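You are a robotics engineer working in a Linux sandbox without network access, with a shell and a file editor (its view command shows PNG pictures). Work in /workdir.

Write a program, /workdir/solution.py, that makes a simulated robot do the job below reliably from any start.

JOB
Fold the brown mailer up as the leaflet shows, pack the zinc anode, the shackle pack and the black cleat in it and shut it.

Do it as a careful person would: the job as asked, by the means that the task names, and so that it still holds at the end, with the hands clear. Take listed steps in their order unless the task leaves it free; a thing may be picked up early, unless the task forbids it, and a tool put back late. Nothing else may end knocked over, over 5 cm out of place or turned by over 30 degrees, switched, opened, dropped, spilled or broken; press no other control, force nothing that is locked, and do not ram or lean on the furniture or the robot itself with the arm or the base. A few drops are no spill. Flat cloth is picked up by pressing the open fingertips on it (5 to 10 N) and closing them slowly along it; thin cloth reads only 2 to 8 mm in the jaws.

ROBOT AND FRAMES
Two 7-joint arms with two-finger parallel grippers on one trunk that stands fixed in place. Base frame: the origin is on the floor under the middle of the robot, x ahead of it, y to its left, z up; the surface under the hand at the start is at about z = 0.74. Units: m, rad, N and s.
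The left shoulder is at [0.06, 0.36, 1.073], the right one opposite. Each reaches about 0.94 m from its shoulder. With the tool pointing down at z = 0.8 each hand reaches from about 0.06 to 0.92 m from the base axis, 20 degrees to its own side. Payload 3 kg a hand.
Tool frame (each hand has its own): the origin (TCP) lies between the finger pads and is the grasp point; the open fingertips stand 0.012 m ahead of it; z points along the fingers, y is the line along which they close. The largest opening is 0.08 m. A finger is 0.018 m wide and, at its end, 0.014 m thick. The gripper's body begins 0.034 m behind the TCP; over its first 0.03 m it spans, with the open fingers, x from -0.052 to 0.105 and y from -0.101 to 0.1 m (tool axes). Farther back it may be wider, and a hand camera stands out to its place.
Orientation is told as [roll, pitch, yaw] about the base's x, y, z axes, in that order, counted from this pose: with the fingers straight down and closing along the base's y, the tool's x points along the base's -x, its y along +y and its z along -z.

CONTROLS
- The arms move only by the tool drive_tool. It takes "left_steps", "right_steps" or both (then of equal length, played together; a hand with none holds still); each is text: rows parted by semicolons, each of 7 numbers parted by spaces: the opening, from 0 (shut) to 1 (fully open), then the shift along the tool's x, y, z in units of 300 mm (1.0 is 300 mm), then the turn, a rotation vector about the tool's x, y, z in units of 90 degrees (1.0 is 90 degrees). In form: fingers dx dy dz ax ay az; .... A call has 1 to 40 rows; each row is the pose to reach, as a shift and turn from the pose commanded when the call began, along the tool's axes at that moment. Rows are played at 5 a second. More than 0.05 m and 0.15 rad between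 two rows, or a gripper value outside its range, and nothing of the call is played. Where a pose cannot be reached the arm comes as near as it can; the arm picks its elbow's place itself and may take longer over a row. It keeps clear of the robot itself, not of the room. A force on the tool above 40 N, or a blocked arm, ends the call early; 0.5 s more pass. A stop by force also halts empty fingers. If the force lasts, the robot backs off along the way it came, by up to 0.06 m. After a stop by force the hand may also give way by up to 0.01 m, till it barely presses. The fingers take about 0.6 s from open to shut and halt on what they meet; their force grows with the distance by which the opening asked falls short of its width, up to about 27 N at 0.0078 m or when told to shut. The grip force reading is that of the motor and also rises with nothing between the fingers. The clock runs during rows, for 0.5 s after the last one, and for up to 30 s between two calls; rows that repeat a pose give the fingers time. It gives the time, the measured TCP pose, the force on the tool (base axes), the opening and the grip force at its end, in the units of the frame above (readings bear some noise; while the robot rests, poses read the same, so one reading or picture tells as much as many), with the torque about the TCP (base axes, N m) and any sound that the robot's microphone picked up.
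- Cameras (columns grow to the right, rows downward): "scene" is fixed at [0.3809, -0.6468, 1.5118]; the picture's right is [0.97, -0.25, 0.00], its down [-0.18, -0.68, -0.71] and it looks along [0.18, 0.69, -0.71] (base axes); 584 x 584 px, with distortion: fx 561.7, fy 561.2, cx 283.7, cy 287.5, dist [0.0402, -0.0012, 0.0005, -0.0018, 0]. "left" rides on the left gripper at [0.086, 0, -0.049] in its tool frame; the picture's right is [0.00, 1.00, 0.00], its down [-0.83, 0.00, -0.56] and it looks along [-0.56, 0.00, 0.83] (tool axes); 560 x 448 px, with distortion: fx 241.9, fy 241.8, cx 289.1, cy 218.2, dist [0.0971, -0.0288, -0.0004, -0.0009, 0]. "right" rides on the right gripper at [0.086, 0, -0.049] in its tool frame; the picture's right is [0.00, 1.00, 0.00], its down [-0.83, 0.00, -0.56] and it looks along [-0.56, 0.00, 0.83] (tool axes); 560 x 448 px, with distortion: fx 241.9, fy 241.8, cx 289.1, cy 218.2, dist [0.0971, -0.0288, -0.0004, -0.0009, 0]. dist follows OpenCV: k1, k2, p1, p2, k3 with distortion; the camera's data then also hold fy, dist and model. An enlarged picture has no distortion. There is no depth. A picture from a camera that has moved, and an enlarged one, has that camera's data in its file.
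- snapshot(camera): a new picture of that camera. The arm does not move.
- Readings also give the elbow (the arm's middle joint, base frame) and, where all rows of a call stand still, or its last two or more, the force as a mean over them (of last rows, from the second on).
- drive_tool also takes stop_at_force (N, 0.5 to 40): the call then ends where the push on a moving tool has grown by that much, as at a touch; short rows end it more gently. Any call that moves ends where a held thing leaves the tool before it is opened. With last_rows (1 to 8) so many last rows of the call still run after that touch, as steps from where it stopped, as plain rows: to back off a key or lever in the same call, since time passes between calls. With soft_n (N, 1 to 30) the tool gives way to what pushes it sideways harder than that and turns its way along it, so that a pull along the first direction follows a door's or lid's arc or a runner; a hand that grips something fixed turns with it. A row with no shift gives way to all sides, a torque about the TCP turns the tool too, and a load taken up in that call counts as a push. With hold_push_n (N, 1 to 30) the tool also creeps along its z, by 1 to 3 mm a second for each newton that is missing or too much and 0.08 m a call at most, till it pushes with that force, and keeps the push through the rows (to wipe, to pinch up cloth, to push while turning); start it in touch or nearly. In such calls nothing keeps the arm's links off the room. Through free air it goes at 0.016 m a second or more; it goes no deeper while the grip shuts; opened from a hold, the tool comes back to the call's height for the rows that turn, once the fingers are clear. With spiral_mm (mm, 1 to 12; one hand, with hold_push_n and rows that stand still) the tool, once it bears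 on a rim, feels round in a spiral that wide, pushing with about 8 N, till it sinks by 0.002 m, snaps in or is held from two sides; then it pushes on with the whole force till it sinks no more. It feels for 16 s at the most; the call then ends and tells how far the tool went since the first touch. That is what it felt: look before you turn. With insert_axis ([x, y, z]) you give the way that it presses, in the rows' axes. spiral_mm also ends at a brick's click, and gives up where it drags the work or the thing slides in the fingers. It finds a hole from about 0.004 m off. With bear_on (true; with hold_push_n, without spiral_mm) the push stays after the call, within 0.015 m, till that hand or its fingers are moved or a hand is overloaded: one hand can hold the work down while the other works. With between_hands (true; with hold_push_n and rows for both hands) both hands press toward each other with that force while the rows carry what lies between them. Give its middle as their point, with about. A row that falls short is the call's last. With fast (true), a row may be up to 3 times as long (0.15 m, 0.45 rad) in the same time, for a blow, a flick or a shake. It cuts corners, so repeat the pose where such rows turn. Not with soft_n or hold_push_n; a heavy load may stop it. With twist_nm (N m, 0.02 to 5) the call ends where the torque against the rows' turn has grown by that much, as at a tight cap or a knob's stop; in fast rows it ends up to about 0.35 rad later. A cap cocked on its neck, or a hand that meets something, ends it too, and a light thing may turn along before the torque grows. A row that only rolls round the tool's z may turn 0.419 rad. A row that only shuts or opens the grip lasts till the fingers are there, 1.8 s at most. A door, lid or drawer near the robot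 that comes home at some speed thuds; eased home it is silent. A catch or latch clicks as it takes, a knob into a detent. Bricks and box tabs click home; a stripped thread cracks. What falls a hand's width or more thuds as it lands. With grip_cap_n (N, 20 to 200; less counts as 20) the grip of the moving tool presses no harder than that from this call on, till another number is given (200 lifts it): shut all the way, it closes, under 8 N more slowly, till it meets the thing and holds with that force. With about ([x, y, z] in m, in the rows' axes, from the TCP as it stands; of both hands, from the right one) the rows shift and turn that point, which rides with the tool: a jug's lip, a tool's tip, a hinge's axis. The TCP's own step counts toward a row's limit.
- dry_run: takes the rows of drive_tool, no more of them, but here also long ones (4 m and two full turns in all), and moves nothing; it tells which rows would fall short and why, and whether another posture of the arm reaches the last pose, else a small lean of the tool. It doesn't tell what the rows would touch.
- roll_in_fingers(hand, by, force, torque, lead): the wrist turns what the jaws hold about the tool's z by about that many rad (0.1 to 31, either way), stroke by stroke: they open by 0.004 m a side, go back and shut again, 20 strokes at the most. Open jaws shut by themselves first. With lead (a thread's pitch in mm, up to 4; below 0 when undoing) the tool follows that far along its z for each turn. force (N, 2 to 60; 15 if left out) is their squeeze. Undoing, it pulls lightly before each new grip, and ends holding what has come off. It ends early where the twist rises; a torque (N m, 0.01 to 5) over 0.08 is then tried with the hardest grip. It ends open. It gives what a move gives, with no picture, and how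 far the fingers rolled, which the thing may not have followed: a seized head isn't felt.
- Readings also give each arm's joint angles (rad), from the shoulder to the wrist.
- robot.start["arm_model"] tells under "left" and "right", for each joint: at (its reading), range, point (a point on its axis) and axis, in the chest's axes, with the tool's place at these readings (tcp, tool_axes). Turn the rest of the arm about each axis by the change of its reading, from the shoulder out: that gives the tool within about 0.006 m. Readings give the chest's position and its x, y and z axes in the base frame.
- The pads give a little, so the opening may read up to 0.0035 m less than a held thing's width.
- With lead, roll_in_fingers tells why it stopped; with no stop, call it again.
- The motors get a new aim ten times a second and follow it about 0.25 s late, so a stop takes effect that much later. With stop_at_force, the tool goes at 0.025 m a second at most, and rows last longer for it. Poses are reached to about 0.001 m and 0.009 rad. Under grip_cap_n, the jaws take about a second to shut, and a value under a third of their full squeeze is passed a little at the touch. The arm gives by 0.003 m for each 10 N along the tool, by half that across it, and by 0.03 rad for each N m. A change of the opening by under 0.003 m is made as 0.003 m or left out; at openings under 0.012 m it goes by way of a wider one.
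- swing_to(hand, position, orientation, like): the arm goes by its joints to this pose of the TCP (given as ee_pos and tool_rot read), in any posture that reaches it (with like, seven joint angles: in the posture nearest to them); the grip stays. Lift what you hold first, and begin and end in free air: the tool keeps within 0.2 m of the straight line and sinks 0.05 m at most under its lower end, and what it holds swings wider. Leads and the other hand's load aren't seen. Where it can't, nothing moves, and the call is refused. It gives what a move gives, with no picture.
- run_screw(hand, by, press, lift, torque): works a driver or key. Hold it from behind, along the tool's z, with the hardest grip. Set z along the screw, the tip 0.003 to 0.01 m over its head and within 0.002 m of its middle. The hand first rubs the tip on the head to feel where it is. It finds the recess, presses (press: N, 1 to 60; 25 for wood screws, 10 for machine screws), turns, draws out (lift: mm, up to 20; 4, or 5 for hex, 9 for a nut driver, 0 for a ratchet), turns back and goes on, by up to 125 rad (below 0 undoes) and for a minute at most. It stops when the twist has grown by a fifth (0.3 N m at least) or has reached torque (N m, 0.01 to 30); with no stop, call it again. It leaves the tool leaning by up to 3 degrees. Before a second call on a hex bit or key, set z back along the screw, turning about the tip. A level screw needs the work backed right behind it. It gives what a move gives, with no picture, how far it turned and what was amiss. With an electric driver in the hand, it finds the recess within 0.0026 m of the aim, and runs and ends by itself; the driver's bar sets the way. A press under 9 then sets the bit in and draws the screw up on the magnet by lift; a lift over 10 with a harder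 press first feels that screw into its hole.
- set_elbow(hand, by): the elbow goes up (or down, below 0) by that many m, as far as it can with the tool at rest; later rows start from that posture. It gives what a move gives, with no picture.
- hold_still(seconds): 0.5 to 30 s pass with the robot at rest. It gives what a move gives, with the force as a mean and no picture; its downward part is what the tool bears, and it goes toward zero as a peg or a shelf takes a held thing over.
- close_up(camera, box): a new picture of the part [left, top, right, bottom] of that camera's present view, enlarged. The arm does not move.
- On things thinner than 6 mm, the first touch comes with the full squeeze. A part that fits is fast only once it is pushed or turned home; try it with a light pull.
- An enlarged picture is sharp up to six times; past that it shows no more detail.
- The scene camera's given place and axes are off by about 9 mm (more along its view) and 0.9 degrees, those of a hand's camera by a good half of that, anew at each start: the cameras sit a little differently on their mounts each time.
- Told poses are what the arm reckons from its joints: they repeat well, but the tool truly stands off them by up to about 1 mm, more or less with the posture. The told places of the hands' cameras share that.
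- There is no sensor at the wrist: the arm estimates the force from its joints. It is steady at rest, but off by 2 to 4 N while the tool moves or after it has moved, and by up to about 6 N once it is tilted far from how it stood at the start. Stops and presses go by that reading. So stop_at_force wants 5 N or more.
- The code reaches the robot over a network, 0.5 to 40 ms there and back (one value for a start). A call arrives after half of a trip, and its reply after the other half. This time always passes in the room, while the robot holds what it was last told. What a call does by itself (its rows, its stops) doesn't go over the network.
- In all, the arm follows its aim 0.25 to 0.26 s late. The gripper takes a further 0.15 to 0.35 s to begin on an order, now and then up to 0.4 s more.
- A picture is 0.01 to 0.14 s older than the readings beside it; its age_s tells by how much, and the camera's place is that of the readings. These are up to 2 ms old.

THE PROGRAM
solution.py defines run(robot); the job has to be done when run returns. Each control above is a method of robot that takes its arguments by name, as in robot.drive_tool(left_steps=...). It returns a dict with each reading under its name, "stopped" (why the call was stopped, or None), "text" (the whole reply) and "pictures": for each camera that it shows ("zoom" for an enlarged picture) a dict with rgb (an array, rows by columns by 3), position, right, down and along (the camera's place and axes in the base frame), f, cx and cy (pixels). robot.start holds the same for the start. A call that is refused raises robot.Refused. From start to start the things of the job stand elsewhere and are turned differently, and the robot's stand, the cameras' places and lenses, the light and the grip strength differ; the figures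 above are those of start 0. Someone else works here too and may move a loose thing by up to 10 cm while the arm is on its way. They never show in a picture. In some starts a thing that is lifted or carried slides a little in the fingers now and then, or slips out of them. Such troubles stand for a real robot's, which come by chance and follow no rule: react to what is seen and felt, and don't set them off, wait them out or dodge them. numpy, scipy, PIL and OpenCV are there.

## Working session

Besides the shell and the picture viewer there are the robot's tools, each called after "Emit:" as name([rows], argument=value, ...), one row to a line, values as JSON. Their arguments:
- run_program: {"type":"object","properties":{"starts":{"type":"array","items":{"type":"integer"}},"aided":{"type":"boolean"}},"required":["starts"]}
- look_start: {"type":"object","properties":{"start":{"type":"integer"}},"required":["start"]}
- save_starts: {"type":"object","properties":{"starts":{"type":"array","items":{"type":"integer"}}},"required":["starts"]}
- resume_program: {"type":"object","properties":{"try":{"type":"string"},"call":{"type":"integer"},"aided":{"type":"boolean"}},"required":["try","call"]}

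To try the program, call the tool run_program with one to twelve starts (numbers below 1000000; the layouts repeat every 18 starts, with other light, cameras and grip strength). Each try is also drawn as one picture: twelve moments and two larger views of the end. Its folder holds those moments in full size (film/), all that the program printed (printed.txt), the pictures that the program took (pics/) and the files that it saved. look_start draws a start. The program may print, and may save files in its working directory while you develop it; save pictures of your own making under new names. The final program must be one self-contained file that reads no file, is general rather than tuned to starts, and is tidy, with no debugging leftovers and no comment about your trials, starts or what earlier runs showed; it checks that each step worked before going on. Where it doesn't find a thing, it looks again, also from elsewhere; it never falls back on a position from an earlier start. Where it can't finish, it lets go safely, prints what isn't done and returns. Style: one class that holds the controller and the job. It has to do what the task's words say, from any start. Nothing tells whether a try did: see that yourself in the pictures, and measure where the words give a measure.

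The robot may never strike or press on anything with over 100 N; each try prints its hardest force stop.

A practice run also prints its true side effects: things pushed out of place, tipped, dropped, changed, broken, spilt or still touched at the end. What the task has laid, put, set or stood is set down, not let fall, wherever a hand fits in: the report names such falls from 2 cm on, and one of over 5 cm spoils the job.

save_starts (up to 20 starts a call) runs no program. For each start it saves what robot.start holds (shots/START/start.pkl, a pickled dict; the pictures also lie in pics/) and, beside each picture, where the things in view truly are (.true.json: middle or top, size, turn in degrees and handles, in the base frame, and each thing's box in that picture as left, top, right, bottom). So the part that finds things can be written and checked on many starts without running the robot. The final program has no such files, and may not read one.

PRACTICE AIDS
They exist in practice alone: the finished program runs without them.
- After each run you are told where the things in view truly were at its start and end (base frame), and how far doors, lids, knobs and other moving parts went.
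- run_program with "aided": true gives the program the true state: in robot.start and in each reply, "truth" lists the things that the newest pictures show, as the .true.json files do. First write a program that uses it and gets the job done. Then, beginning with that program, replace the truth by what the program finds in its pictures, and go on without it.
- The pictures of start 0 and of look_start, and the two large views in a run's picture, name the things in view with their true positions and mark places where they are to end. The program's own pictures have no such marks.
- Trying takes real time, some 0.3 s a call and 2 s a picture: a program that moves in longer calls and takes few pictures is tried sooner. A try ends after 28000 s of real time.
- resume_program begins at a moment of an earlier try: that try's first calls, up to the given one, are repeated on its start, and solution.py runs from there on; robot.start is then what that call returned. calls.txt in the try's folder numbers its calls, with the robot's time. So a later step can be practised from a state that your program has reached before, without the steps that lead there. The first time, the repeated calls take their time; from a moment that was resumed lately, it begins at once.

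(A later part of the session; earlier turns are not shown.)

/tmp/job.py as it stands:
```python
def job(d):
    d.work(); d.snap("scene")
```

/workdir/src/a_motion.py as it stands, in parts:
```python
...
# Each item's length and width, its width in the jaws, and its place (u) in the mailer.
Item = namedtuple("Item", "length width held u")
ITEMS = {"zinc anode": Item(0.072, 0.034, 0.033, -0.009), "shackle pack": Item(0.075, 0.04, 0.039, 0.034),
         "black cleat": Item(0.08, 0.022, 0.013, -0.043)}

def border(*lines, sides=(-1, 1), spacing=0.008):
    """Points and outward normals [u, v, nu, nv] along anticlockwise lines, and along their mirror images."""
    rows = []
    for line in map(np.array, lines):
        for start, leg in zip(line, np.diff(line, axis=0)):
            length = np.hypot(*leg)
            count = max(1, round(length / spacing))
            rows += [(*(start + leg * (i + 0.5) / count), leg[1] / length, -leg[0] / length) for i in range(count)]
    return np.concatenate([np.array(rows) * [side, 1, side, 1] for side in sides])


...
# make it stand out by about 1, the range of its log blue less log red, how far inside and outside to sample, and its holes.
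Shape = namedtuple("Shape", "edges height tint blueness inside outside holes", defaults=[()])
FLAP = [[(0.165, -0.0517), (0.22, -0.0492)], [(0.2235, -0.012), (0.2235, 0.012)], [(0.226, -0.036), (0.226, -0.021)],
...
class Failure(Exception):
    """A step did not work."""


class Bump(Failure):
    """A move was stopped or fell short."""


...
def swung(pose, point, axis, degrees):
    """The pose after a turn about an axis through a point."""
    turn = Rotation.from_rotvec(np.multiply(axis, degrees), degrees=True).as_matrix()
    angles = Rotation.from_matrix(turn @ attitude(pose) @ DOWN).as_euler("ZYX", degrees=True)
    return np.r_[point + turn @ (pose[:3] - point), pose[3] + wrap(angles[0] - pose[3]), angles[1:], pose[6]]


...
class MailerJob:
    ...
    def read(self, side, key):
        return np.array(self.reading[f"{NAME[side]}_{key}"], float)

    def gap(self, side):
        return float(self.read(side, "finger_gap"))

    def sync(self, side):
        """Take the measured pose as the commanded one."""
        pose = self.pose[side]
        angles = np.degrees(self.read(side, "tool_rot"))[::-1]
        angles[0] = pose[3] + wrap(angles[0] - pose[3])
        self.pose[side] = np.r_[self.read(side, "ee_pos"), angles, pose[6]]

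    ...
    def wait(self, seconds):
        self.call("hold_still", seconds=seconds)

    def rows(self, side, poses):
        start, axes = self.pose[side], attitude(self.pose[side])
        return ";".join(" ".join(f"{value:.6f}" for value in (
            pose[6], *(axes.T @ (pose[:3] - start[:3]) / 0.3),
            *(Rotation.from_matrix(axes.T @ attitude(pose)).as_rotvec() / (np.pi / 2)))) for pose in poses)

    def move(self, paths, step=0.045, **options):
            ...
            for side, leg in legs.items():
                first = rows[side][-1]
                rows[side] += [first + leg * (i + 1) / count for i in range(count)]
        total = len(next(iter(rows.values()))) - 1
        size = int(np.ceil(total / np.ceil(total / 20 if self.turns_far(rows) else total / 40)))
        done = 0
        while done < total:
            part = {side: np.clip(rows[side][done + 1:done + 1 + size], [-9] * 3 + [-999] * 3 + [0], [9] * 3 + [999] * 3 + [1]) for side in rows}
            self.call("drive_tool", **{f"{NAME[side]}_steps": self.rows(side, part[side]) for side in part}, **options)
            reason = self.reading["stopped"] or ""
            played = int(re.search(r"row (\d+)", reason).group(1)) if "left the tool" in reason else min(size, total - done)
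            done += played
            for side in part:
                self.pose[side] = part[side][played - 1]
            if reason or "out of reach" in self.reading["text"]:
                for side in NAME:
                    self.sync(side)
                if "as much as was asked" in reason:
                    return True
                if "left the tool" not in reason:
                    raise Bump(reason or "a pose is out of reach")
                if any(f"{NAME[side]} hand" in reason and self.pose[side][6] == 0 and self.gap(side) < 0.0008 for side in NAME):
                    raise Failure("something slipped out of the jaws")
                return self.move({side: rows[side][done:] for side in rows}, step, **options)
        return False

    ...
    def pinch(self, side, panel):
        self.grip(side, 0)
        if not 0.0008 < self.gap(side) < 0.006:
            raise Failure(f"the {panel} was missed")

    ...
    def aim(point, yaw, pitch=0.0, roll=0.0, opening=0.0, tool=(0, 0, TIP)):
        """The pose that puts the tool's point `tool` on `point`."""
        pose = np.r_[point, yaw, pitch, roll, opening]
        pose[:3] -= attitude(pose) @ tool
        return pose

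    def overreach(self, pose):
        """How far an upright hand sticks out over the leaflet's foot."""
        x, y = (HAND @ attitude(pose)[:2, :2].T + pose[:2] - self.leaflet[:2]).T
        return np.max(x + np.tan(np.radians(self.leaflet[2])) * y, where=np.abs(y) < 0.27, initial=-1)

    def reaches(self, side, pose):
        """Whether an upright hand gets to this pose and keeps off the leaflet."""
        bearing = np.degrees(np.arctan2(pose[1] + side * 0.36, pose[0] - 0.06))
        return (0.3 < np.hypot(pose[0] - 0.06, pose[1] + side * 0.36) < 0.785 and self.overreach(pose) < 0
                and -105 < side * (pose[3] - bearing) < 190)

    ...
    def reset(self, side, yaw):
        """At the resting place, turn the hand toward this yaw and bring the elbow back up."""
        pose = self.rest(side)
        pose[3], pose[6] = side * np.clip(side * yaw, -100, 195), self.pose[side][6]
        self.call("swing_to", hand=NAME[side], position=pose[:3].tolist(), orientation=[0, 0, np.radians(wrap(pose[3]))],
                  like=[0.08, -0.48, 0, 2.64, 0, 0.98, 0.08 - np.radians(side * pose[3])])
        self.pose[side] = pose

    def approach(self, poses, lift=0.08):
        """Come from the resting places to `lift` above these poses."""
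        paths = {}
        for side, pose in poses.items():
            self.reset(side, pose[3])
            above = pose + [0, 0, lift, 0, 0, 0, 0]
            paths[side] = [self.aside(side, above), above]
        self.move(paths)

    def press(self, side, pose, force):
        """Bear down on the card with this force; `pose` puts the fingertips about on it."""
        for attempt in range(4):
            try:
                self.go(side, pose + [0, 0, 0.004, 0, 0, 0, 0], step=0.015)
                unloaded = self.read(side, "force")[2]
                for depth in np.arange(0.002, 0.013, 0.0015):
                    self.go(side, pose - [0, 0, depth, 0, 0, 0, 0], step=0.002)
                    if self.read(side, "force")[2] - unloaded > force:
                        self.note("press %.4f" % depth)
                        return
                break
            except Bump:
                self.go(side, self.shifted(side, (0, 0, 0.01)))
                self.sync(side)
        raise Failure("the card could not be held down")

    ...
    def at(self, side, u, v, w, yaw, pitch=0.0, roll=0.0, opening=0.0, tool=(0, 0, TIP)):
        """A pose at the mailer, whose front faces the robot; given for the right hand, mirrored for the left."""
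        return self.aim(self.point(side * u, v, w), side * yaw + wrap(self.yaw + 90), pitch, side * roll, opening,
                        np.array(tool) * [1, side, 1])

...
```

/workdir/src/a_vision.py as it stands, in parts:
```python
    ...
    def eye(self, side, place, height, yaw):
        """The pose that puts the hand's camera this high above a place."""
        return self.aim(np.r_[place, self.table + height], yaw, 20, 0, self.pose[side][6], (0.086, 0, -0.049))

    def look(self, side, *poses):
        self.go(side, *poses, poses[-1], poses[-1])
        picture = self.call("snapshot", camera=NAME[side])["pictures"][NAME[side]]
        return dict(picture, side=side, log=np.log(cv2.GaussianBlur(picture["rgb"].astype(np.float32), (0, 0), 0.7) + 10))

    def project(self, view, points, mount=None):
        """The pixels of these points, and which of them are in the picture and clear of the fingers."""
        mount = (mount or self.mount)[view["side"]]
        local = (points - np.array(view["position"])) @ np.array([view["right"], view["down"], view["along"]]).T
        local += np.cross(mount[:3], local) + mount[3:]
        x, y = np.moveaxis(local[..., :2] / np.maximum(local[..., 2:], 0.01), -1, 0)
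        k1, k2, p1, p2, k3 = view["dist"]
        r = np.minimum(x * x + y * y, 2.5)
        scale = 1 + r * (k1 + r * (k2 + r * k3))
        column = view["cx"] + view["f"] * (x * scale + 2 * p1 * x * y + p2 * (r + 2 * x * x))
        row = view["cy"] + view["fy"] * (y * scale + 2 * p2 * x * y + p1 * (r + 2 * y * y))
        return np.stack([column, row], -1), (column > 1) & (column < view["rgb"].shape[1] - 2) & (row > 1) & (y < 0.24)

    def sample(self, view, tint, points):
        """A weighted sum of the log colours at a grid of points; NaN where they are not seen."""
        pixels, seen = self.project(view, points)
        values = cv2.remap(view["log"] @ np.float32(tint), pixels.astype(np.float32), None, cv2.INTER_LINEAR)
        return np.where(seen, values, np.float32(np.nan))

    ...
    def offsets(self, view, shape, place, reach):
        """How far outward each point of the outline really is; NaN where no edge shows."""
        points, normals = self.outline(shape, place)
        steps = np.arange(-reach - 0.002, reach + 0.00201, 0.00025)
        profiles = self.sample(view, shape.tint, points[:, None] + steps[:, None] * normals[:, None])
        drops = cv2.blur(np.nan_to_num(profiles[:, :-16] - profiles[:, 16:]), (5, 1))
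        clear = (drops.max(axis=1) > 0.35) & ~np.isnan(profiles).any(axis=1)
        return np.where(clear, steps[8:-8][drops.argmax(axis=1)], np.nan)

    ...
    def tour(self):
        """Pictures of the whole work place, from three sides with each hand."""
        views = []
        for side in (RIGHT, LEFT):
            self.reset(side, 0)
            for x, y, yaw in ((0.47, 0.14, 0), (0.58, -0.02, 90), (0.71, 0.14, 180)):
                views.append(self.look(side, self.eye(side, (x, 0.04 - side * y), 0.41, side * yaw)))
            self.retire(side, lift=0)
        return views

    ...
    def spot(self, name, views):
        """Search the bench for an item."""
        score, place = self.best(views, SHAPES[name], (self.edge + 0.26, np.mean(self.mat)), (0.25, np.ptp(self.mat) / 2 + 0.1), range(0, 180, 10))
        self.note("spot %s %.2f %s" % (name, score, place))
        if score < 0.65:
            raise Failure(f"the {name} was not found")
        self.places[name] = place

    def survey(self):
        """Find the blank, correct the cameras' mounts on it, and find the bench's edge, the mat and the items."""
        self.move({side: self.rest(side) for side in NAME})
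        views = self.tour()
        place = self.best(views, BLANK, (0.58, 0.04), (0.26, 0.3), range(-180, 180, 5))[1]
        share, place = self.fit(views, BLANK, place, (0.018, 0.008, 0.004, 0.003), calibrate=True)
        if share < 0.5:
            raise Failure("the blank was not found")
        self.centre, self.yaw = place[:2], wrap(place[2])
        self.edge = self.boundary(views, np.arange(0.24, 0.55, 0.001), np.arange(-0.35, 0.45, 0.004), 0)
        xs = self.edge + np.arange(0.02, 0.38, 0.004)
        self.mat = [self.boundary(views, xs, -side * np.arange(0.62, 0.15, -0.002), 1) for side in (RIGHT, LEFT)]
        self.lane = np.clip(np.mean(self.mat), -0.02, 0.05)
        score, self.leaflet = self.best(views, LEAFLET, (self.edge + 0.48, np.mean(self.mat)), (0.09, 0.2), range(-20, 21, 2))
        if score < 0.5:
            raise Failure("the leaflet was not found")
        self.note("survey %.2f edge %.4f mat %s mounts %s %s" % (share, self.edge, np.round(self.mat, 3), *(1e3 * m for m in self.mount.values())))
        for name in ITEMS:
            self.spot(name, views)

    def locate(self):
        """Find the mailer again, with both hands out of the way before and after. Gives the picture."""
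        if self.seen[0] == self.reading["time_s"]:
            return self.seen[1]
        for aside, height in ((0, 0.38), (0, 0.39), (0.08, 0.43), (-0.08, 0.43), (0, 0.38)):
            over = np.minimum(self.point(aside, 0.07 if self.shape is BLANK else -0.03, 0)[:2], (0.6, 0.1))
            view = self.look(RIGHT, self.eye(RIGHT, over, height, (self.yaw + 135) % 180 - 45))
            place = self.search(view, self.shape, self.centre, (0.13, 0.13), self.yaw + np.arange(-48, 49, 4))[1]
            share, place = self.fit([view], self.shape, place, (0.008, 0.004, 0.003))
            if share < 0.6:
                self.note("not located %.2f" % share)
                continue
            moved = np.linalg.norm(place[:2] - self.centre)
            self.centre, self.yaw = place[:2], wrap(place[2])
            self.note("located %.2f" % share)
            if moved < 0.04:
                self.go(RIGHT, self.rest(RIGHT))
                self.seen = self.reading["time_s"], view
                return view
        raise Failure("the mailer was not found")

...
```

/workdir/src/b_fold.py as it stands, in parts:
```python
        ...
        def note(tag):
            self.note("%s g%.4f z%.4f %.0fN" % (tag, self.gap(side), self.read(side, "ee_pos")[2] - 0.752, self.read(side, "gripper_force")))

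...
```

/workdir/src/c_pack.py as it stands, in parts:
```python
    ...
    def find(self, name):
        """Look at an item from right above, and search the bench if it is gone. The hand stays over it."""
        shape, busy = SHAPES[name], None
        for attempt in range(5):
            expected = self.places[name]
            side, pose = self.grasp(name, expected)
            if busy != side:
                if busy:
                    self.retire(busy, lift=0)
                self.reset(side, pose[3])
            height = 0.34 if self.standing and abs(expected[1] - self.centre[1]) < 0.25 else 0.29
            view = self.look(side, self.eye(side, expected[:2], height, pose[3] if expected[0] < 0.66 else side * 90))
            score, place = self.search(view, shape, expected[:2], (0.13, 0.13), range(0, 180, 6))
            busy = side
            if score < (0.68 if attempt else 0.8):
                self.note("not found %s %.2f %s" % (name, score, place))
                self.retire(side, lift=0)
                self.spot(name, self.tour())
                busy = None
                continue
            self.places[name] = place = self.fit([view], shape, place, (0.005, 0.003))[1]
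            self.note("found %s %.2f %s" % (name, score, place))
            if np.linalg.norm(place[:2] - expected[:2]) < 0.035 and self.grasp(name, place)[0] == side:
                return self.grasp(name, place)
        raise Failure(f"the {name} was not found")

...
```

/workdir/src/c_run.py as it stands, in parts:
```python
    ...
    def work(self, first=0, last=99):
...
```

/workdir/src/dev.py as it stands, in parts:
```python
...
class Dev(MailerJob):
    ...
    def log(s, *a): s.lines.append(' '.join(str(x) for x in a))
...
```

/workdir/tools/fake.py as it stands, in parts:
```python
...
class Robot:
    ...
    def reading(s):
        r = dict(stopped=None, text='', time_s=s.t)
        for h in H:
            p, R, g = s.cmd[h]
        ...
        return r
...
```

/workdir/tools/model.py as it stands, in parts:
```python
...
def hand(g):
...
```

View /workdir/view/leaf.png

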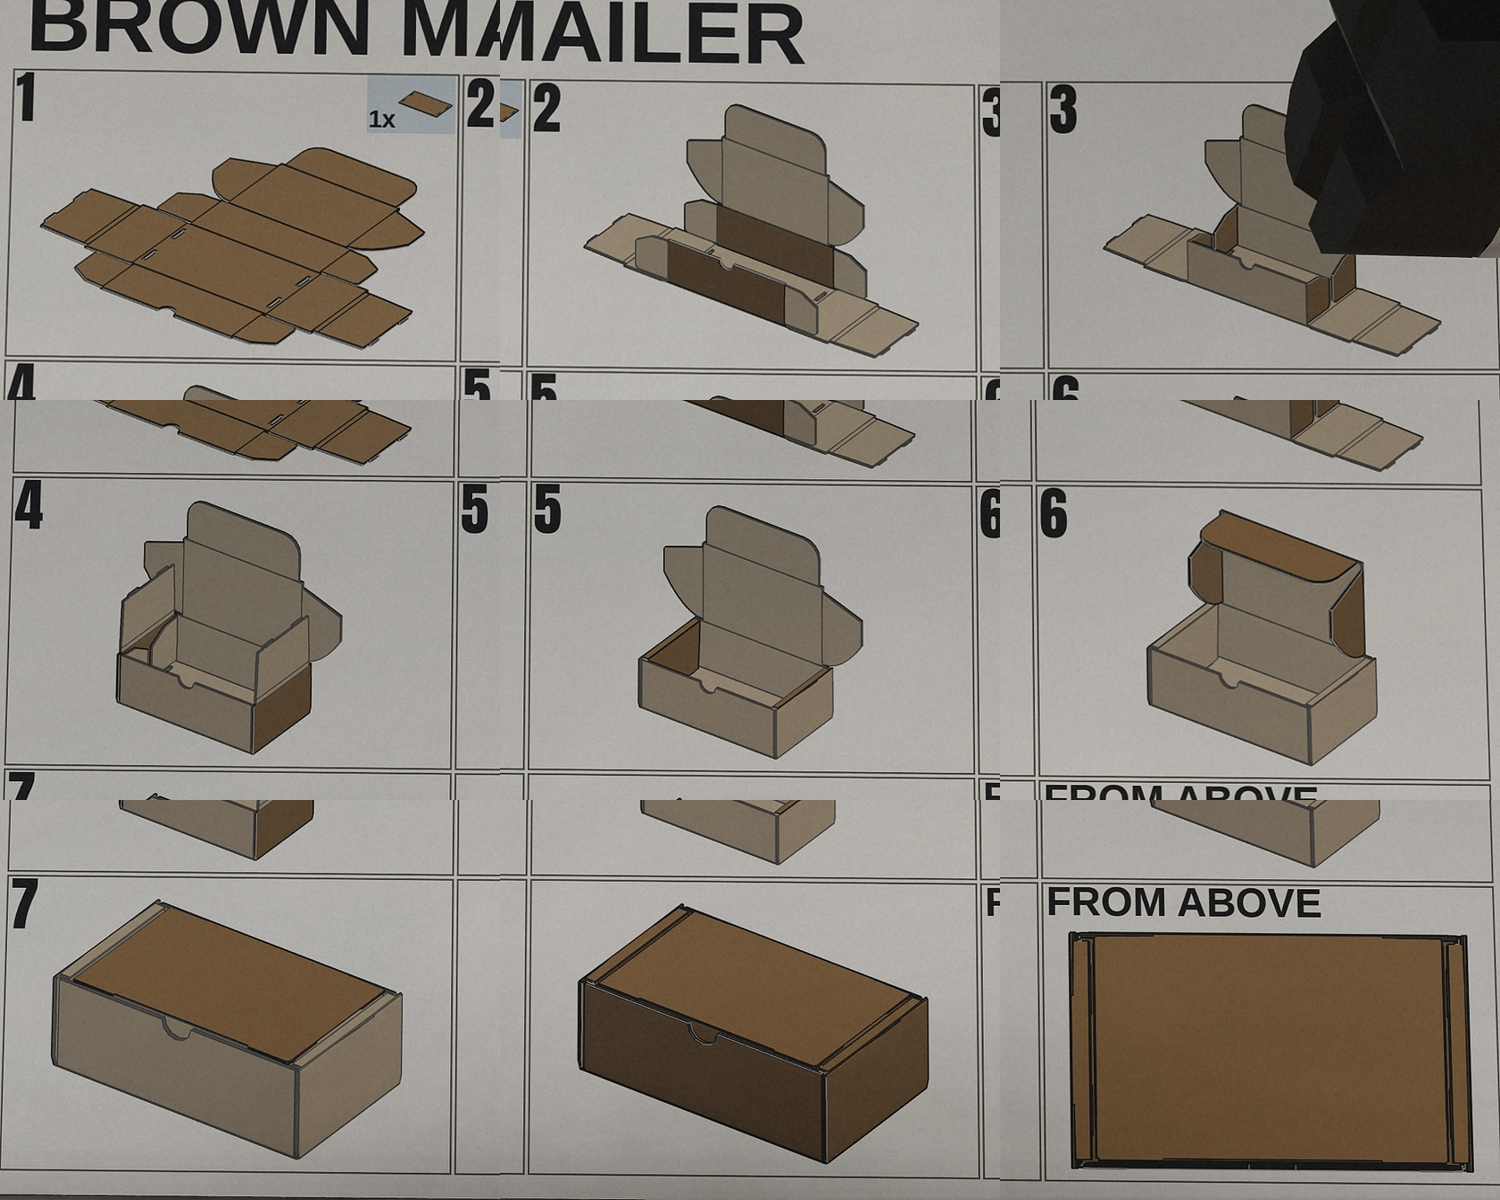

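```bash
cd /workdir && cp -r src old/src_1430 && mkdir -p fin && cat > fin/a.py <<'EOF'
"""Folds the brown mailer as its leaflet shows, packs the three items in it and shuts it.

A pose is [x, y, z, yaw, pitch, roll, opening], in m and degrees, with the opening from 0 to 1; a place on the bench is
[x, y, yaw]. The mailer's frame has its origin under the middle of its base: u runs to its right, v from its front wall
to its lid, w upward. Folded card springs back, so creases are bent past their right angle and held there a while.
"""
import itertools
import re
from collections import namedtuple
from contextlib import suppress

import cv2
import numpy as np
from scipy.optimize import least_squares
from scipy.spatial.transform import Rotation

LEFT, RIGHT = -1, 1
NAME = {LEFT: "left", RIGHT: "right"}
BENCH = 0.74  # height of the bench
WORK = 0.54  # how far ahead of the robot the standing mailer is worked on
STAND = 0.21  # how far ahead the blank has to stay to clear the robot's stand
CARD = 0.0028  # thickness of the card
BROWN = (1, 0, -1)  # weights of log red, green and blue that tell the card from the mat

# The hand, in the tool's frame: its axes when it points down, its tip, a finger's corners and the body's outermost points.
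DOWN = np.diag([-1.0, 1.0, -1.0])
TIP = 0.012
FINGER = np.array([(x * (0.0075 if z == TIP else 0.009), y, z) for z in np.r_[TIP, np.arange(0.010, -0.034, -0.002)]
                   for x in (-1, 1) for y in (0, np.interp(z, [-0.021, -0.005, 0.010, TIP], [0.025, 0.0135, 0.0135, 0.012]))])
HAND = np.array([(0, -0.103), (0, 0.103), (0.112, 0), (-0.052, 0)])

# The outermost corners (u, v) of the flat blank.
CORNERS = np.array([(side * u, v) for side in NAME for u, v in (
    (0.09, -0.1165), (0.14, -0.1), (0.2255, -0.049), (0.2255, 0.049), (0.135, 0.197), (0.07, 0.275))])

# Each item's length and width, its width in the jaws, and its place (u) in the mailer.
Item = namedtuple("Item", "length width held u")
ITEMS = {"zinc anode": Item(0.072, 0.034, 0.033, -0.009),
         "shackle pack": Item(0.075, 0.04, 0.039, 0.034),
         "black cleat": Item(0.08, 0.022, 0.013, -0.043)}


def border(*lines, sides=(LEFT, RIGHT), spacing=0.008):
    """Points and outward normals [u, v, nu, nv] along anticlockwise lines, and along their mirror images."""
    rows = []
    for line in map(np.array, lines):
        for start, leg in zip(line, np.diff(line, axis=0)):
            length = np.hypot(*leg)
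            count = max(1, round(length / spacing))
            rows += [(*(start + leg * (i + 0.5) / count), leg[1] / length, -leg[0] / length) for i in range(count)]
    return np.concatenate([np.array(rows) * [side, 1, side, 1] for side in sides])


# What a thing looks like from above: its outline, the outline's height, the weights of log red, green and blue that make
# it stand out by about 1, the range of its log blue less log red, how far inside and outside to sample, and its holes.
Shape = namedtuple("Shape", "edges height tint blueness inside outside holes", defaults=[()])
FLAP = [[(0.165, -0.0517), (0.22, -0.0492)], [(0.2235, -0.012), (0.2235, 0.012)], [(0.226, -0.036), (0.226, -0.021)],
        [(0.226, 0.021), (0.226, 0.036)], [(0.22, 0.0492), (0.165, 0.0517)]]
WALLS_AND_LID = [[(0.016, -0.1169), (0.088, -0.1169)], [(0.115, -0.1127), (0.1398, -0.0985), (0.1398, -0.065)],
                 [(0.1398, 0.065), (0.1398, 0.097)], [(0.116, 0.135), (0.1356, 0.162), (0.1356, 0.1955), (0.09, 0.2115)],
                 [(0.078, 0.23), (0.078, 0.254)], [(0.056, 0.277), (0, 0.277)]]
WALL_TOPS = [[(0.016, -0.0535), (0.085, -0.0535)], [(0.095, -0.048), (0.095, 0.035)]]
OVAL = [(0.034 * np.sin(turn), -0.0155 * np.cos(turn)) for turn in np.linspace(0, np.pi, 11)]
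PACK = [(0, -0.02), (0.037, -0.02), (0.037, 0.02), (0, 0.02)]
BAR = [[(0.004, -0.0065), (0.039, -0.0065)], [(0.039, -0.005), (0.039, 0.005)], [(0.039, 0.0065), (0.004, 0.0065)]]

BLANK = Shape(border(*FLAP, *WALLS_AND_LID), 0.002, (2.5, 0, -2.5), (-9, 9), 0.009, 0.009)
FLAPS = BLANK._replace(edges=border(*FLAP, spacing=0.004))
RIGHT_FLAP = BLANK._replace(edges=border(*FLAP, sides=[RIGHT], spacing=0.003))
RIM = BLANK._replace(edges=border(*WALL_TOPS, spacing=0.004), height=0.065)
LEFT_RIM = RIM._replace(edges=RIM.edges[RIM.edges[:, 2] < 0.5])
LEAFLET = Shape(border([(0, 0.205), (0, -0.205)], sides=[RIGHT]), 0, (2, 0, 0), (-0.3, 0.3), 0.005, 0.012)
SHAPES = {"zinc anode": Shape(border(OVAL), 0.015, (0.5, 0, 3), (-0.25, 0.3), 0.0055, 0.009, [(-0.014, 0), (0.014, 0)]),
          "shackle pack": Shape(border(PACK), 0.016, (-1.7, 2.2, 2.2), (-0.2, 9), 0.0045, 0.011),
          "black cleat": Shape(border(*BAR, spacing=0.004), 0.017, (1.5, -1, -4), (-0.25, 0.25), 0.0045, 0.012)}


class Failure(Exception):
    """A step did not work."""


class Bump(Failure):
    """A move was stopped or fell short."""


def wrap(degrees):
    return (degrees + 180.0) % 360.0 - 180.0


def spin(degrees):
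    """The matrix of a turn about the vertical."""
    return Rotation.from_euler("z", degrees, degrees=True).as_matrix()


def attitude(pose):
    """The tool's axes at a pose."""
    return Rotation.from_euler("ZYX", pose[3:6], degrees=True).as_matrix() @ DOWN


def aim(point, yaw, pitch=0.0, roll=0.0, opening=0.0, tool=(0, 0, TIP)):
    """The pose that puts the tool's point `tool` on `point`."""
    pose = np.r_[point, yaw, pitch, roll, opening]
    pose[:3] -= attitude(pose) @ tool
    return pose


def shifted(pose, shift):
    return np.r_[pose[:3] + shift, pose[3:]]


def raised(pose, height):
    return shifted(pose, (0, 0, height))


def backed(pose, distance):
    """The pose drawn back along the fingers."""
    return shifted(pose, -distance * attitude(pose)[:, 2])


def swung(pose, point, axis, degrees):
    """The pose after a turn about an axis through a point."""
    turn = Rotation.from_rotvec(np.multiply(axis, degrees), degrees=True).as_matrix()
    angles = Rotation.from_matrix(turn @ attitude(pose) @ DOWN).as_euler("ZYX", degrees=True)
    return np.r_[point + turn @ (pose[:3] - point), pose[3] + wrap(angles[0] - pose[3]), angles[1:], pose[6]]


def against(pose, point, normal, upward, gap=0.0, fingers=(-1, 1)):
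    """The pose shifted along a panel's normal till the fingers touch the panel, whose free edge runs through `point`."""
    corners = np.concatenate([(FINGER + [0, pose[6] * 0.04, 0]) * [1, sign, 1] for sign in fingers])
    corners = corners @ attitude(pose).T + pose[:3] - point
    height = corners @ upward
    depth = (corners @ normal)[height <= max(0.0, height.min())].min()
    return shifted(pose, normal * (CARD / 2 + gap - depth))


def footprint(pose):
    """The outermost points of an upright hand, seen from above."""
    return HAND @ attitude(pose)[:2, :2].T + pose[:2]


def grid(xs, ys, height):
    """A level grid of points at this height over the bench."""
    return np.stack(np.broadcast_arrays(xs[:, None], ys[None, :], BENCH + height), -1)


def outline(shape, place):
    """The points and normals of a shape that lies at a place."""
    turn = spin(place[2])[:, :2].T
    return shape.edges[:, :2] @ turn + [*place[:2], BENCH + shape.height], shape.edges[:, 2:] @ turn


class MailerJob:
    """The controller of both arms and their cameras, and the job."""

    def __init__(self, robot):
        self.robot = robot
        self.reading = robot.start
        self.pose = {side: np.r_[np.zeros(6), min(1.0, self.gap(side) / 0.08)] for side in NAME}
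        for side in NAME:
            self.sync(side)
        self.clicks = 0
        self.held = None  # the hand and the item in it

        self.mount = {side: np.zeros(6) for side in NAME}  # how each hand's camera is turned and shifted on its mount
        self.detours = itertools.cycle((0, 0.05, 0.1))  # each search of the bench looks from other places
        self.edge = None  # x of the bench's near edge
        self.mat = None  # y of the mat's right and left edges
        self.lane = None  # y at which the mailer is worked on
        self.leaflet = None  # the place of the leaflet's foot
        self.places = {}  # the items' places
        self.cleared = set()  # the items that are out of the way

        self.centre, self.yaw = None, None  # the mailer's place
        self.shape = BLANK  # what of the mailer can be relied on to find it by
        self.standing = False
        self.seen = None, None  # the time and the picture of the last look at it
        self.contents = None  # how its floor looked last

    # Motion

    def call(self, control, **arguments):
        try:
            reply = getattr(self.robot, control)(**arguments)
        except self.robot.Refused as refusal:
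            raise Bump(str(refusal)) from refusal
        self.reading = {**self.reading, **reply}
        self.clicks += sum(line.count("click") for line in reply["text"].splitlines() if line.startswith("heard"))
        return reply

    def wait(self, seconds):
        self.call("hold_still", seconds=seconds)

    def read(self, side, key):
        return np.array(self.reading[f"{NAME[side]}_{key}"], float)

    def gap(self, side):
        return float(self.read(side, "finger_gap"))

    def sync(self, side):
        """Take the measured pose as the commanded one."""
        pose = self.pose[side]
        roll, pitch, yaw = np.degrees(self.read(side, "tool_rot"))
        self.pose[side] = np.r_[self.read(side, "ee_pos"), pose[3] + wrap(yaw - pose[3]), pitch, roll, pose[6]]

    def rows(self, side, poses):
        """These poses as drive_tool takes them."""
        start, axes = self.pose[side], attitude(self.pose[side])
        rows = [(np.clip(pose[6], 0, 1), *(axes.T @ (pose[:3] - start[:3]) / 0.3),
                 *(Rotation.from_matrix(axes.T @ attitude(pose)).as_rotvec() / (np.pi / 2))) for pose in poses]
        return ";".join(" ".join(f"{value:.6f}" for value in row) for row in rows)

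    def subdivide(self, paths, step):
        """The hands' paths with equally many poses, which lie at most `step` and 8 degrees apart."""
        poses = {side: [self.pose[side]] for side in paths}
        for ends in zip(*paths.values()):
            legs = [(side, poses[side][-1], end - poses[side][-1]) for side, end in zip(paths, ends)]
            length = max(max(np.linalg.norm(leg[:3]) / step, np.abs(leg[3:6]).sum() / 8) for _, _, leg in legs)
            count = int(length + 0.999) or 1
            for side, start, leg in legs:
                poses[side] += [start + leg * (i + 1) / count for i in range(count)]
        return {side: np.array(path[1:]) for side, path in poses.items()}

    def move(self, paths, step=0.045, **options):
        """Take each hand in `paths` through its poses. Tells whether a touch ended the move, where one was asked for."""
        paths = self.subdivide(paths, step)
        total = max(map(len, paths.values()))
        most = 20 if any(np.ptp(path[:, 3:6], axis=0).sum() > 150 for path in paths.values()) else 40
        for part in np.array_split(range(total), np.ceil(total / most)):
            self.call("drive_tool", **{f"{NAME[side]}_steps": self.rows(side, paths[side][part]) for side in paths}, **options)
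            reason = self.reading["stopped"] or ""
            last = part[int(re.search(r"row (\d+)", reason)[1]) - 1 if "left the tool" in reason else -1]
            self.pose.update({side: paths[side][last] for side in paths})
            if not reason and "out of reach" not in self.reading["text"]:
                continue
            for side in NAME:
                self.sync(side)
            if "as much as was asked" in reason:
                return True
            if "left the tool" not in reason:
                raise Bump(reason or "a pose is out of reach")
            if any(f"{NAME[side]} hand" in reason and self.pose[side][6] == 0 and self.gap(side) < 0.0008 for side in NAME):
                raise Failure("something slipped out of the jaws")
            return self.move({side: paths[side][last:] for side in paths}, step, **options)
        return False

    def go(self, side, *poses, step=0.045, **options):
        return self.move({side: poses}, step, **options)

    def rise(self, side, height, step=0.045):
        self.go(side, raised(self.pose[side], height), step=step)

    def grip(self, side, opening):
        self.go(side, np.r_[self.pose[side][:6], opening])

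    def loosen(self, side, room):
        self.grip(side, min(1.0, (self.gap(side) + room) / 0.08))

    def pinch(self, side, panel):
        self.grip(side, 0)
        if not 0.0008 < self.gap(side) < 0.006:
            raise Failure(f"the {panel} was missed")

    def press(self, side, pose, force):
        """Bear down on the card with this force; `pose` puts the fingertips about on it."""
        for _ in range(3):
            with suppress(Bump):
                self.go(side, raised(pose, 0.004), step=0.015)
                unloaded = self.read(side, "force")[2]
                for depth in np.arange(0.002, 0.013, 0.0015):
                    self.go(side, raised(pose, -depth), step=0.002)
                    if self.read(side, "force")[2] - unloaded > force:
                        self.note("press %.4f" % depth)
                        return
            self.rise(side, 0.01)
            self.sync(side)
        raise Failure("the card could not be held down")

    @staticmethod
    def rest(side):
        return np.array([0.44, -side * 0.33, BENCH + 0.3, side * 60, 0, 0, 0])

    @staticmethod
    def halfway(side, pose):
        """A pose on the way between `pose` and the hand's resting place."""
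        way = shifted(pose, (0, -side * 0.1, 0.07))
        way[0] = max(way[0], 0.42)
        way[4:6] *= 0.3
        return way

    def retire(self, *sides, lift=0.08):
        """Rise by `lift` and go to the resting places."""
        paths = {}
        for side in sides:
            above, home = raised(self.pose[side], lift), self.rest(side)
            home[3] = side * np.clip(side * above[3], 0, 180)
            paths[side] = [above, self.halfway(side, above), home]
        self.move(paths)

    def reset(self, side, yaw):
        """At the resting place, turn the hand toward this yaw and bring the elbow back up."""
        pose = self.rest(side)
        pose[3], pose[6] = side * np.clip(side * yaw, -100, 195), self.pose[side][6]
        self.call("swing_to", hand=NAME[side], position=pose[:3].tolist(), orientation=[0, 0, np.radians(wrap(pose[3]))],
                  like=[0.08, -0.48, 0, 2.64, 0, 0.98, 0.08 - np.radians(side * pose[3])])
        self.pose[side] = pose

    def approach(self, poses, lift=0.0):
        """Come from the resting places to `lift` above these poses."""
        for side, pose in poses.items():
            self.reset(side, pose[3])
        self.move({side: [self.halfway(side, raised(pose, lift)), raised(pose, lift)] for side, pose in poses.items()})

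    def overreach(self, pose):
        """How far an upright hand sticks out over the leaflet's foot."""
        x, y = (footprint(pose) - self.leaflet[:2]).T
        return np.max(x + np.tan(np.radians(self.leaflet[2])) * y, where=np.abs(y) < 0.27, initial=-1)

    def reaches(self, side, pose):
        """Whether an upright hand gets to this pose and keeps off the leaflet."""
        x, y = pose[:2] - (0.06, -side * 0.36)
        twist = side * (pose[3] - np.degrees(np.arctan2(y, x)))
        return 0.3 < np.hypot(x, y) < 0.785 and -105 < twist < 190 and self.overreach(pose) < 0

    # The mailer's frame

    def direction(self, u, v, w):
        return spin(self.yaw) @ [u, v, w]

    def point(self, u, v, w):
        return np.r_[self.centre, BENCH] + self.direction(u, v, w)

    def patch(self, us, vs, w):
        return np.array([[self.point(u, v, w) for u in us] for v in vs])

    def at(self, side, u, v, w, yaw, pitch=0.0, roll=0.0, opening=0.0, tool=(0, 0, TIP)):
        """A pose at the mailer, whose front faces the robot; given for the right hand, mirrored for the left."""
        return aim(self.point(side * u, v, w), side * yaw + wrap(self.yaw + 90), pitch, side * roll, opening,
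                   np.multiply(tool, [1, side, 1]))
EOF
cat > fin/b.py <<'EOF'

    # Seeing

    def eye(self, side, place, height, yaw):
        """The pose that puts the hand's camera this high above a place."""
        return aim(np.r_[place, BENCH + height], yaw, 20, 0, self.pose[side][6], (0.086, 0, -0.049))

    def look(self, side, pose):
        """A picture from this pose, taken once the hand is at rest."""
        self.go(side, pose, pose, pose)
        picture = self.call("snapshot", camera=NAME[side])["pictures"][NAME[side]]
        return dict(picture, side=side, log=np.log(cv2.GaussianBlur(picture["rgb"].astype(np.float32), (0, 0), 0.7) + 10))

    def project(self, view, points, mount=None):
        """The pixels of these points, and which of them are in the picture and clear of the fingers."""
        mount = (mount or self.mount)[view["side"]]
        local = (points - np.array(view["position"])) @ np.array([view["right"], view["down"], view["along"]]).T
        local += np.cross(mount[:3], local) + mount[3:]
        x, y = np.moveaxis(local[..., :2] / np.maximum(local[..., 2:], 0.01), -1, 0)
        k1, k2, p1, p2, k3 = view["dist"]
        r = np.minimum(x * x + y * y, 2.5)
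        scale = 1 + r * (k1 + r * (k2 + r * k3))
        column = view["cx"] + view["f"] * (x * scale + 2 * p1 * x * y + p2 * (r + 2 * x * x))
        row = view["cy"] + view["fy"] * (y * scale + 2 * p2 * x * y + p1 * (r + 2 * y * y))
        return np.stack([column, row], -1), (column > 1) & (column < view["rgb"].shape[1] - 2) & (row > 1) & (y < 0.24)

    def sample(self, view, tint, points):
        """A weighted sum of the log colours at a grid of points; NaN where they are not seen."""
        pixels, seen = self.project(view, points)
        values = cv2.remap(view["log"] @ np.float32(tint), pixels.astype(np.float32), None, cv2.INTER_LINEAR)
        return np.where(seen, values, np.float32(np.nan))

    def card_share(self, view, us, vs, w):
        """The share of a grid of points in the mailer's frame at which the view shows brown card."""
        self.note("card %s" % self.sample(view, BROWN, self.patch(us, vs, w)).ravel().round(2))
        return np.mean(self.sample(view, BROWN, self.patch(us, vs, w)) > 0.27)

    def search(self, views, shape, middle, reach, yaws):
        """The best score (1 at most) and place of a shape within reach [dx, dy] of `middle`."""
        cell = shape.inside * 0.65
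        edges = shape.edges[::1 + len(shape.edges) // 64]
        pairs = [(edge[:2] - shape.inside * edge[2:], edge[:2] + shape.outside * edge[2:]) for edge in edges]
        pairs += [(np.add(hole, (0, aside)), hole) for hole in shape.holes for aside in (-0.008, 0.008)] * 4
        pad, (nx, ny) = int(np.linalg.norm(pairs, axis=2).max() / cell) + 2, (np.array(reach) / cell).astype(int)
        xs, ys = (centre + cell * np.arange(-n - pad, n + pad + 1) for centre, n in zip(middle, (nx, ny)))
        found = []
        for view in views:
            top, blueness = (self.sample(view, tint, grid(xs, ys, shape.height)) for tint in (shape.tint, np.negative(BROWN)))
            own = np.where(np.clip(blueness, *shape.blueness) == blueness, top, np.float32(np.nan))
            for yaw in yaws:
                score = 0
                for pair in pad + np.rint(np.array(pairs) @ spin(yaw)[:2, :2].T / cell).astype(int):
                    inner, outer = (values[i:i + 2 * nx + 1, j:j + 2 * ny + 1] for values, (i, j) in zip((own, top), pair))
                    score += cv2.patchNaNs(np.tanh(inner - outer), 0)
                i, j = np.unravel_index(score.argmax(), score.shape)
                found.append((score[i, j] / len(pairs), np.array([xs[pad + i], ys[pad + j], yaw])))
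        return max(found, key=lambda option: option[0])

    def offsets(self, view, shape, place, reach):
        """How far outward each point of the outline really is; NaN where no edge shows."""
        points, normals = outline(shape, place)
        steps = np.arange(-reach - 0.002, reach + 0.00201, 0.00025)
        profiles = self.sample(view, shape.tint, points[:, None] + steps[:, None] * normals[:, None])
        drops = cv2.blur(np.nan_to_num(profiles[:, :-16] - profiles[:, 16:]), (5, 1))
        clear = (drops.max(axis=1) > 0.35) & ~np.isnan(profiles).any(axis=1)
        return np.where(clear, steps[8:-8][drops.argmax(axis=1)], np.nan)

    def edge_marks(self, view, shape, place, reach):
        """Which points of the outline have an edge within reach, and that edge's pixels and normals in the picture."""
        points, normals = outline(shape, place)
        offsets = self.offsets(view, shape, place, reach)
        clear = ~np.isnan(offsets)
        edge = (points + offsets[:, None] * normals)[clear]
        pixels = self.project(view, edge)[0]
        along = self.project(view, edge + np.cross([0, 0, 0.001], normals[clear]))[0] - pixels
        return clear, pixels, along[:, ::-1] * [1, -1] / np.linalg.norm(along, axis=1, keepdims=True)

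    def fit(self, views, shape, place, reaches, calibrate=False):
        """Draw the outline onto the edges in the views; with `calibrate`, also correct the cameras' mounts.
        Gives the share of the outline that lies on an edge in the best view, and the place."""
        def unpack(values):
            return values[:3] * [1, 1, 200], dict(zip(NAME, values[3:].reshape(2, 6))) if calibrate else self.mount

        def misfit(values, marks):
            place, mount = unpack(values)
            points = outline(shape, place)[0]
            return np.concatenate([((self.project(view, points[clear], mount)[0] - pixels) * across).sum(axis=1)
                                   for view, (clear, pixels, across) in zip(views, marks)] + [values[3:] * 100])

        values = np.r_[np.divide(place, [1, 1, 200]), np.ravel(list(self.mount.values())) if calibrate else []]
        for reach in reaches:
            marks = [self.edge_marks(view, shape, place, reach) for view in views]
            if sum(mark[0].sum() for mark in marks) < 8:
                return 0.0, place
            values = least_squares(misfit, values, loss="soft_l1", f_scale=0.4, x_scale=0.001, args=(marks,)).x
            place, self.mount = unpack(values)
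        return max(np.mean(np.abs(self.offsets(view, shape, place, 0.004)) < 0.002) for view in views), place

    def tour(self):
        """Pictures of the whole work place, from three sides with each hand."""
        views, detour = [], next(self.detours)
        for side in (RIGHT, LEFT):
            self.reset(side, 0)
            for x, y, yaw in ((0.47, 0.14, 0), (0.58, -0.02, 90), (0.71, 0.14, 180)):
                views.append(self.look(side, self.eye(side, (x, 0.04 - side * (y + detour)), 0.41, side * yaw)))
            self.retire(side, lift=0)
        return views

    def boundary(self, views, xs, ys, axis):
        """Where the blue mat begins, going along xs (axis 0) or ys (axis 1); the blank is left out."""
        points = grid(xs, ys, 0)
        points[(np.abs((points - self.point(0, 0.08, 0)) @ spin(self.yaw)) < [0.235, 0.205, 1]).all(axis=-1)] = np.nan
        brown = np.moveaxis([self.sample(view, BROWN, points) for view in views], axis + 1, 0)
        fall = np.nan_to_num(np.tanh((brown[:-6] - brown[6:]) / 0.3)).sum(axis=(1, 2))
        return (xs, ys)[axis][3 + np.convolve(fall, np.ones(5), "same").argmax()]

    def spot(self, name, views):
        """Search the bench for an item."""
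        middle, reach = (self.edge + 0.26, np.mean(self.mat)), (0.25, np.ptp(self.mat) / 2 + 0.1)
        score, place = self.search(views, SHAPES[name], middle, reach, range(0, 180, 10))
        self.note("spot %s %.2f %s" % (name, score, place))
        if score < 0.65:
            raise Failure(f"the {name} was not found")
        self.places[name] = place

    def survey(self):
        """Find the blank, correct the cameras' mounts on it, and find the bench's edge, the mat, the leaflet and the items."""
        self.move({side: [self.rest(side)] for side in NAME})
        views = self.tour()
        place = self.search(views, BLANK, (0.58, 0.04), (0.26, 0.3), range(-180, 180, 5))[1]
        self.mount = {side: np.zeros(6) for side in NAME}
        share, place = self.fit(views, BLANK, place, (0.018, 0.008, 0.004, 0.003), calibrate=True)
        if share < 0.5:
            raise Failure("the blank was not found")
        self.centre, self.yaw = place[:2], wrap(place[2])
        self.edge = self.boundary(views, np.arange(0.24, 0.55, 0.001), np.arange(-0.35, 0.45, 0.004), 0)
        xs = self.edge + np.arange(0.02, 0.38, 0.004)
        self.mat = [self.boundary(views, xs, -side * np.arange(0.62, 0.15, -0.002), 1) for side in (RIGHT, LEFT)]
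        self.lane = np.clip(np.mean(self.mat), -0.02, 0.05)
        score, self.leaflet = self.search(views, LEAFLET, (self.edge + 0.48, np.mean(self.mat)), (0.09, 0.2), range(-20, 21, 2))
        if score < 0.5:
            raise Failure("the leaflet was not found")
        self.note("survey %.2f edge %.4f mat %s leaflet %.2f" % (share, self.edge, np.round(self.mat, 3), score))
        for name in ITEMS:
            self.spot(name, views)

    def locate(self):
        """Find the mailer again, with both hands out of the way before and after. Gives the picture."""
        if self.seen[0] == self.reading["time_s"]:
            return self.seen[1]
        for aside, height in ((0, 0.38), (0, 0.39), (0.08, 0.43), (-0.08, 0.43), (0, 0.38)):
            over = np.minimum(self.point(aside, 0.07 if self.shape is BLANK else -0.03, 0)[:2], (0.6, 0.1))
            view = self.look(RIGHT, self.eye(RIGHT, over, height, (self.yaw + 135) % 180 - 45))
            place = self.search([view], self.shape, self.centre, (0.13, 0.13), self.yaw + np.arange(-48, 49, 4))[1]
            share, place = self.fit([view], self.shape, place, (0.008, 0.004, 0.003))
            if share < 0.6:
                self.note("not located %.2f" % share)
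                continue
            moved = np.linalg.norm(place[:2] - self.centre)
            self.centre, self.yaw = place[:2], wrap(place[2])
            self.note("located %.2f" % share)
            if moved < 0.04:
                self.go(RIGHT, self.rest(RIGHT))
                self.seen = self.reading["time_s"], view
                return view
        raise Failure("the mailer was not found")
EOF
```

```text
(no output)
```

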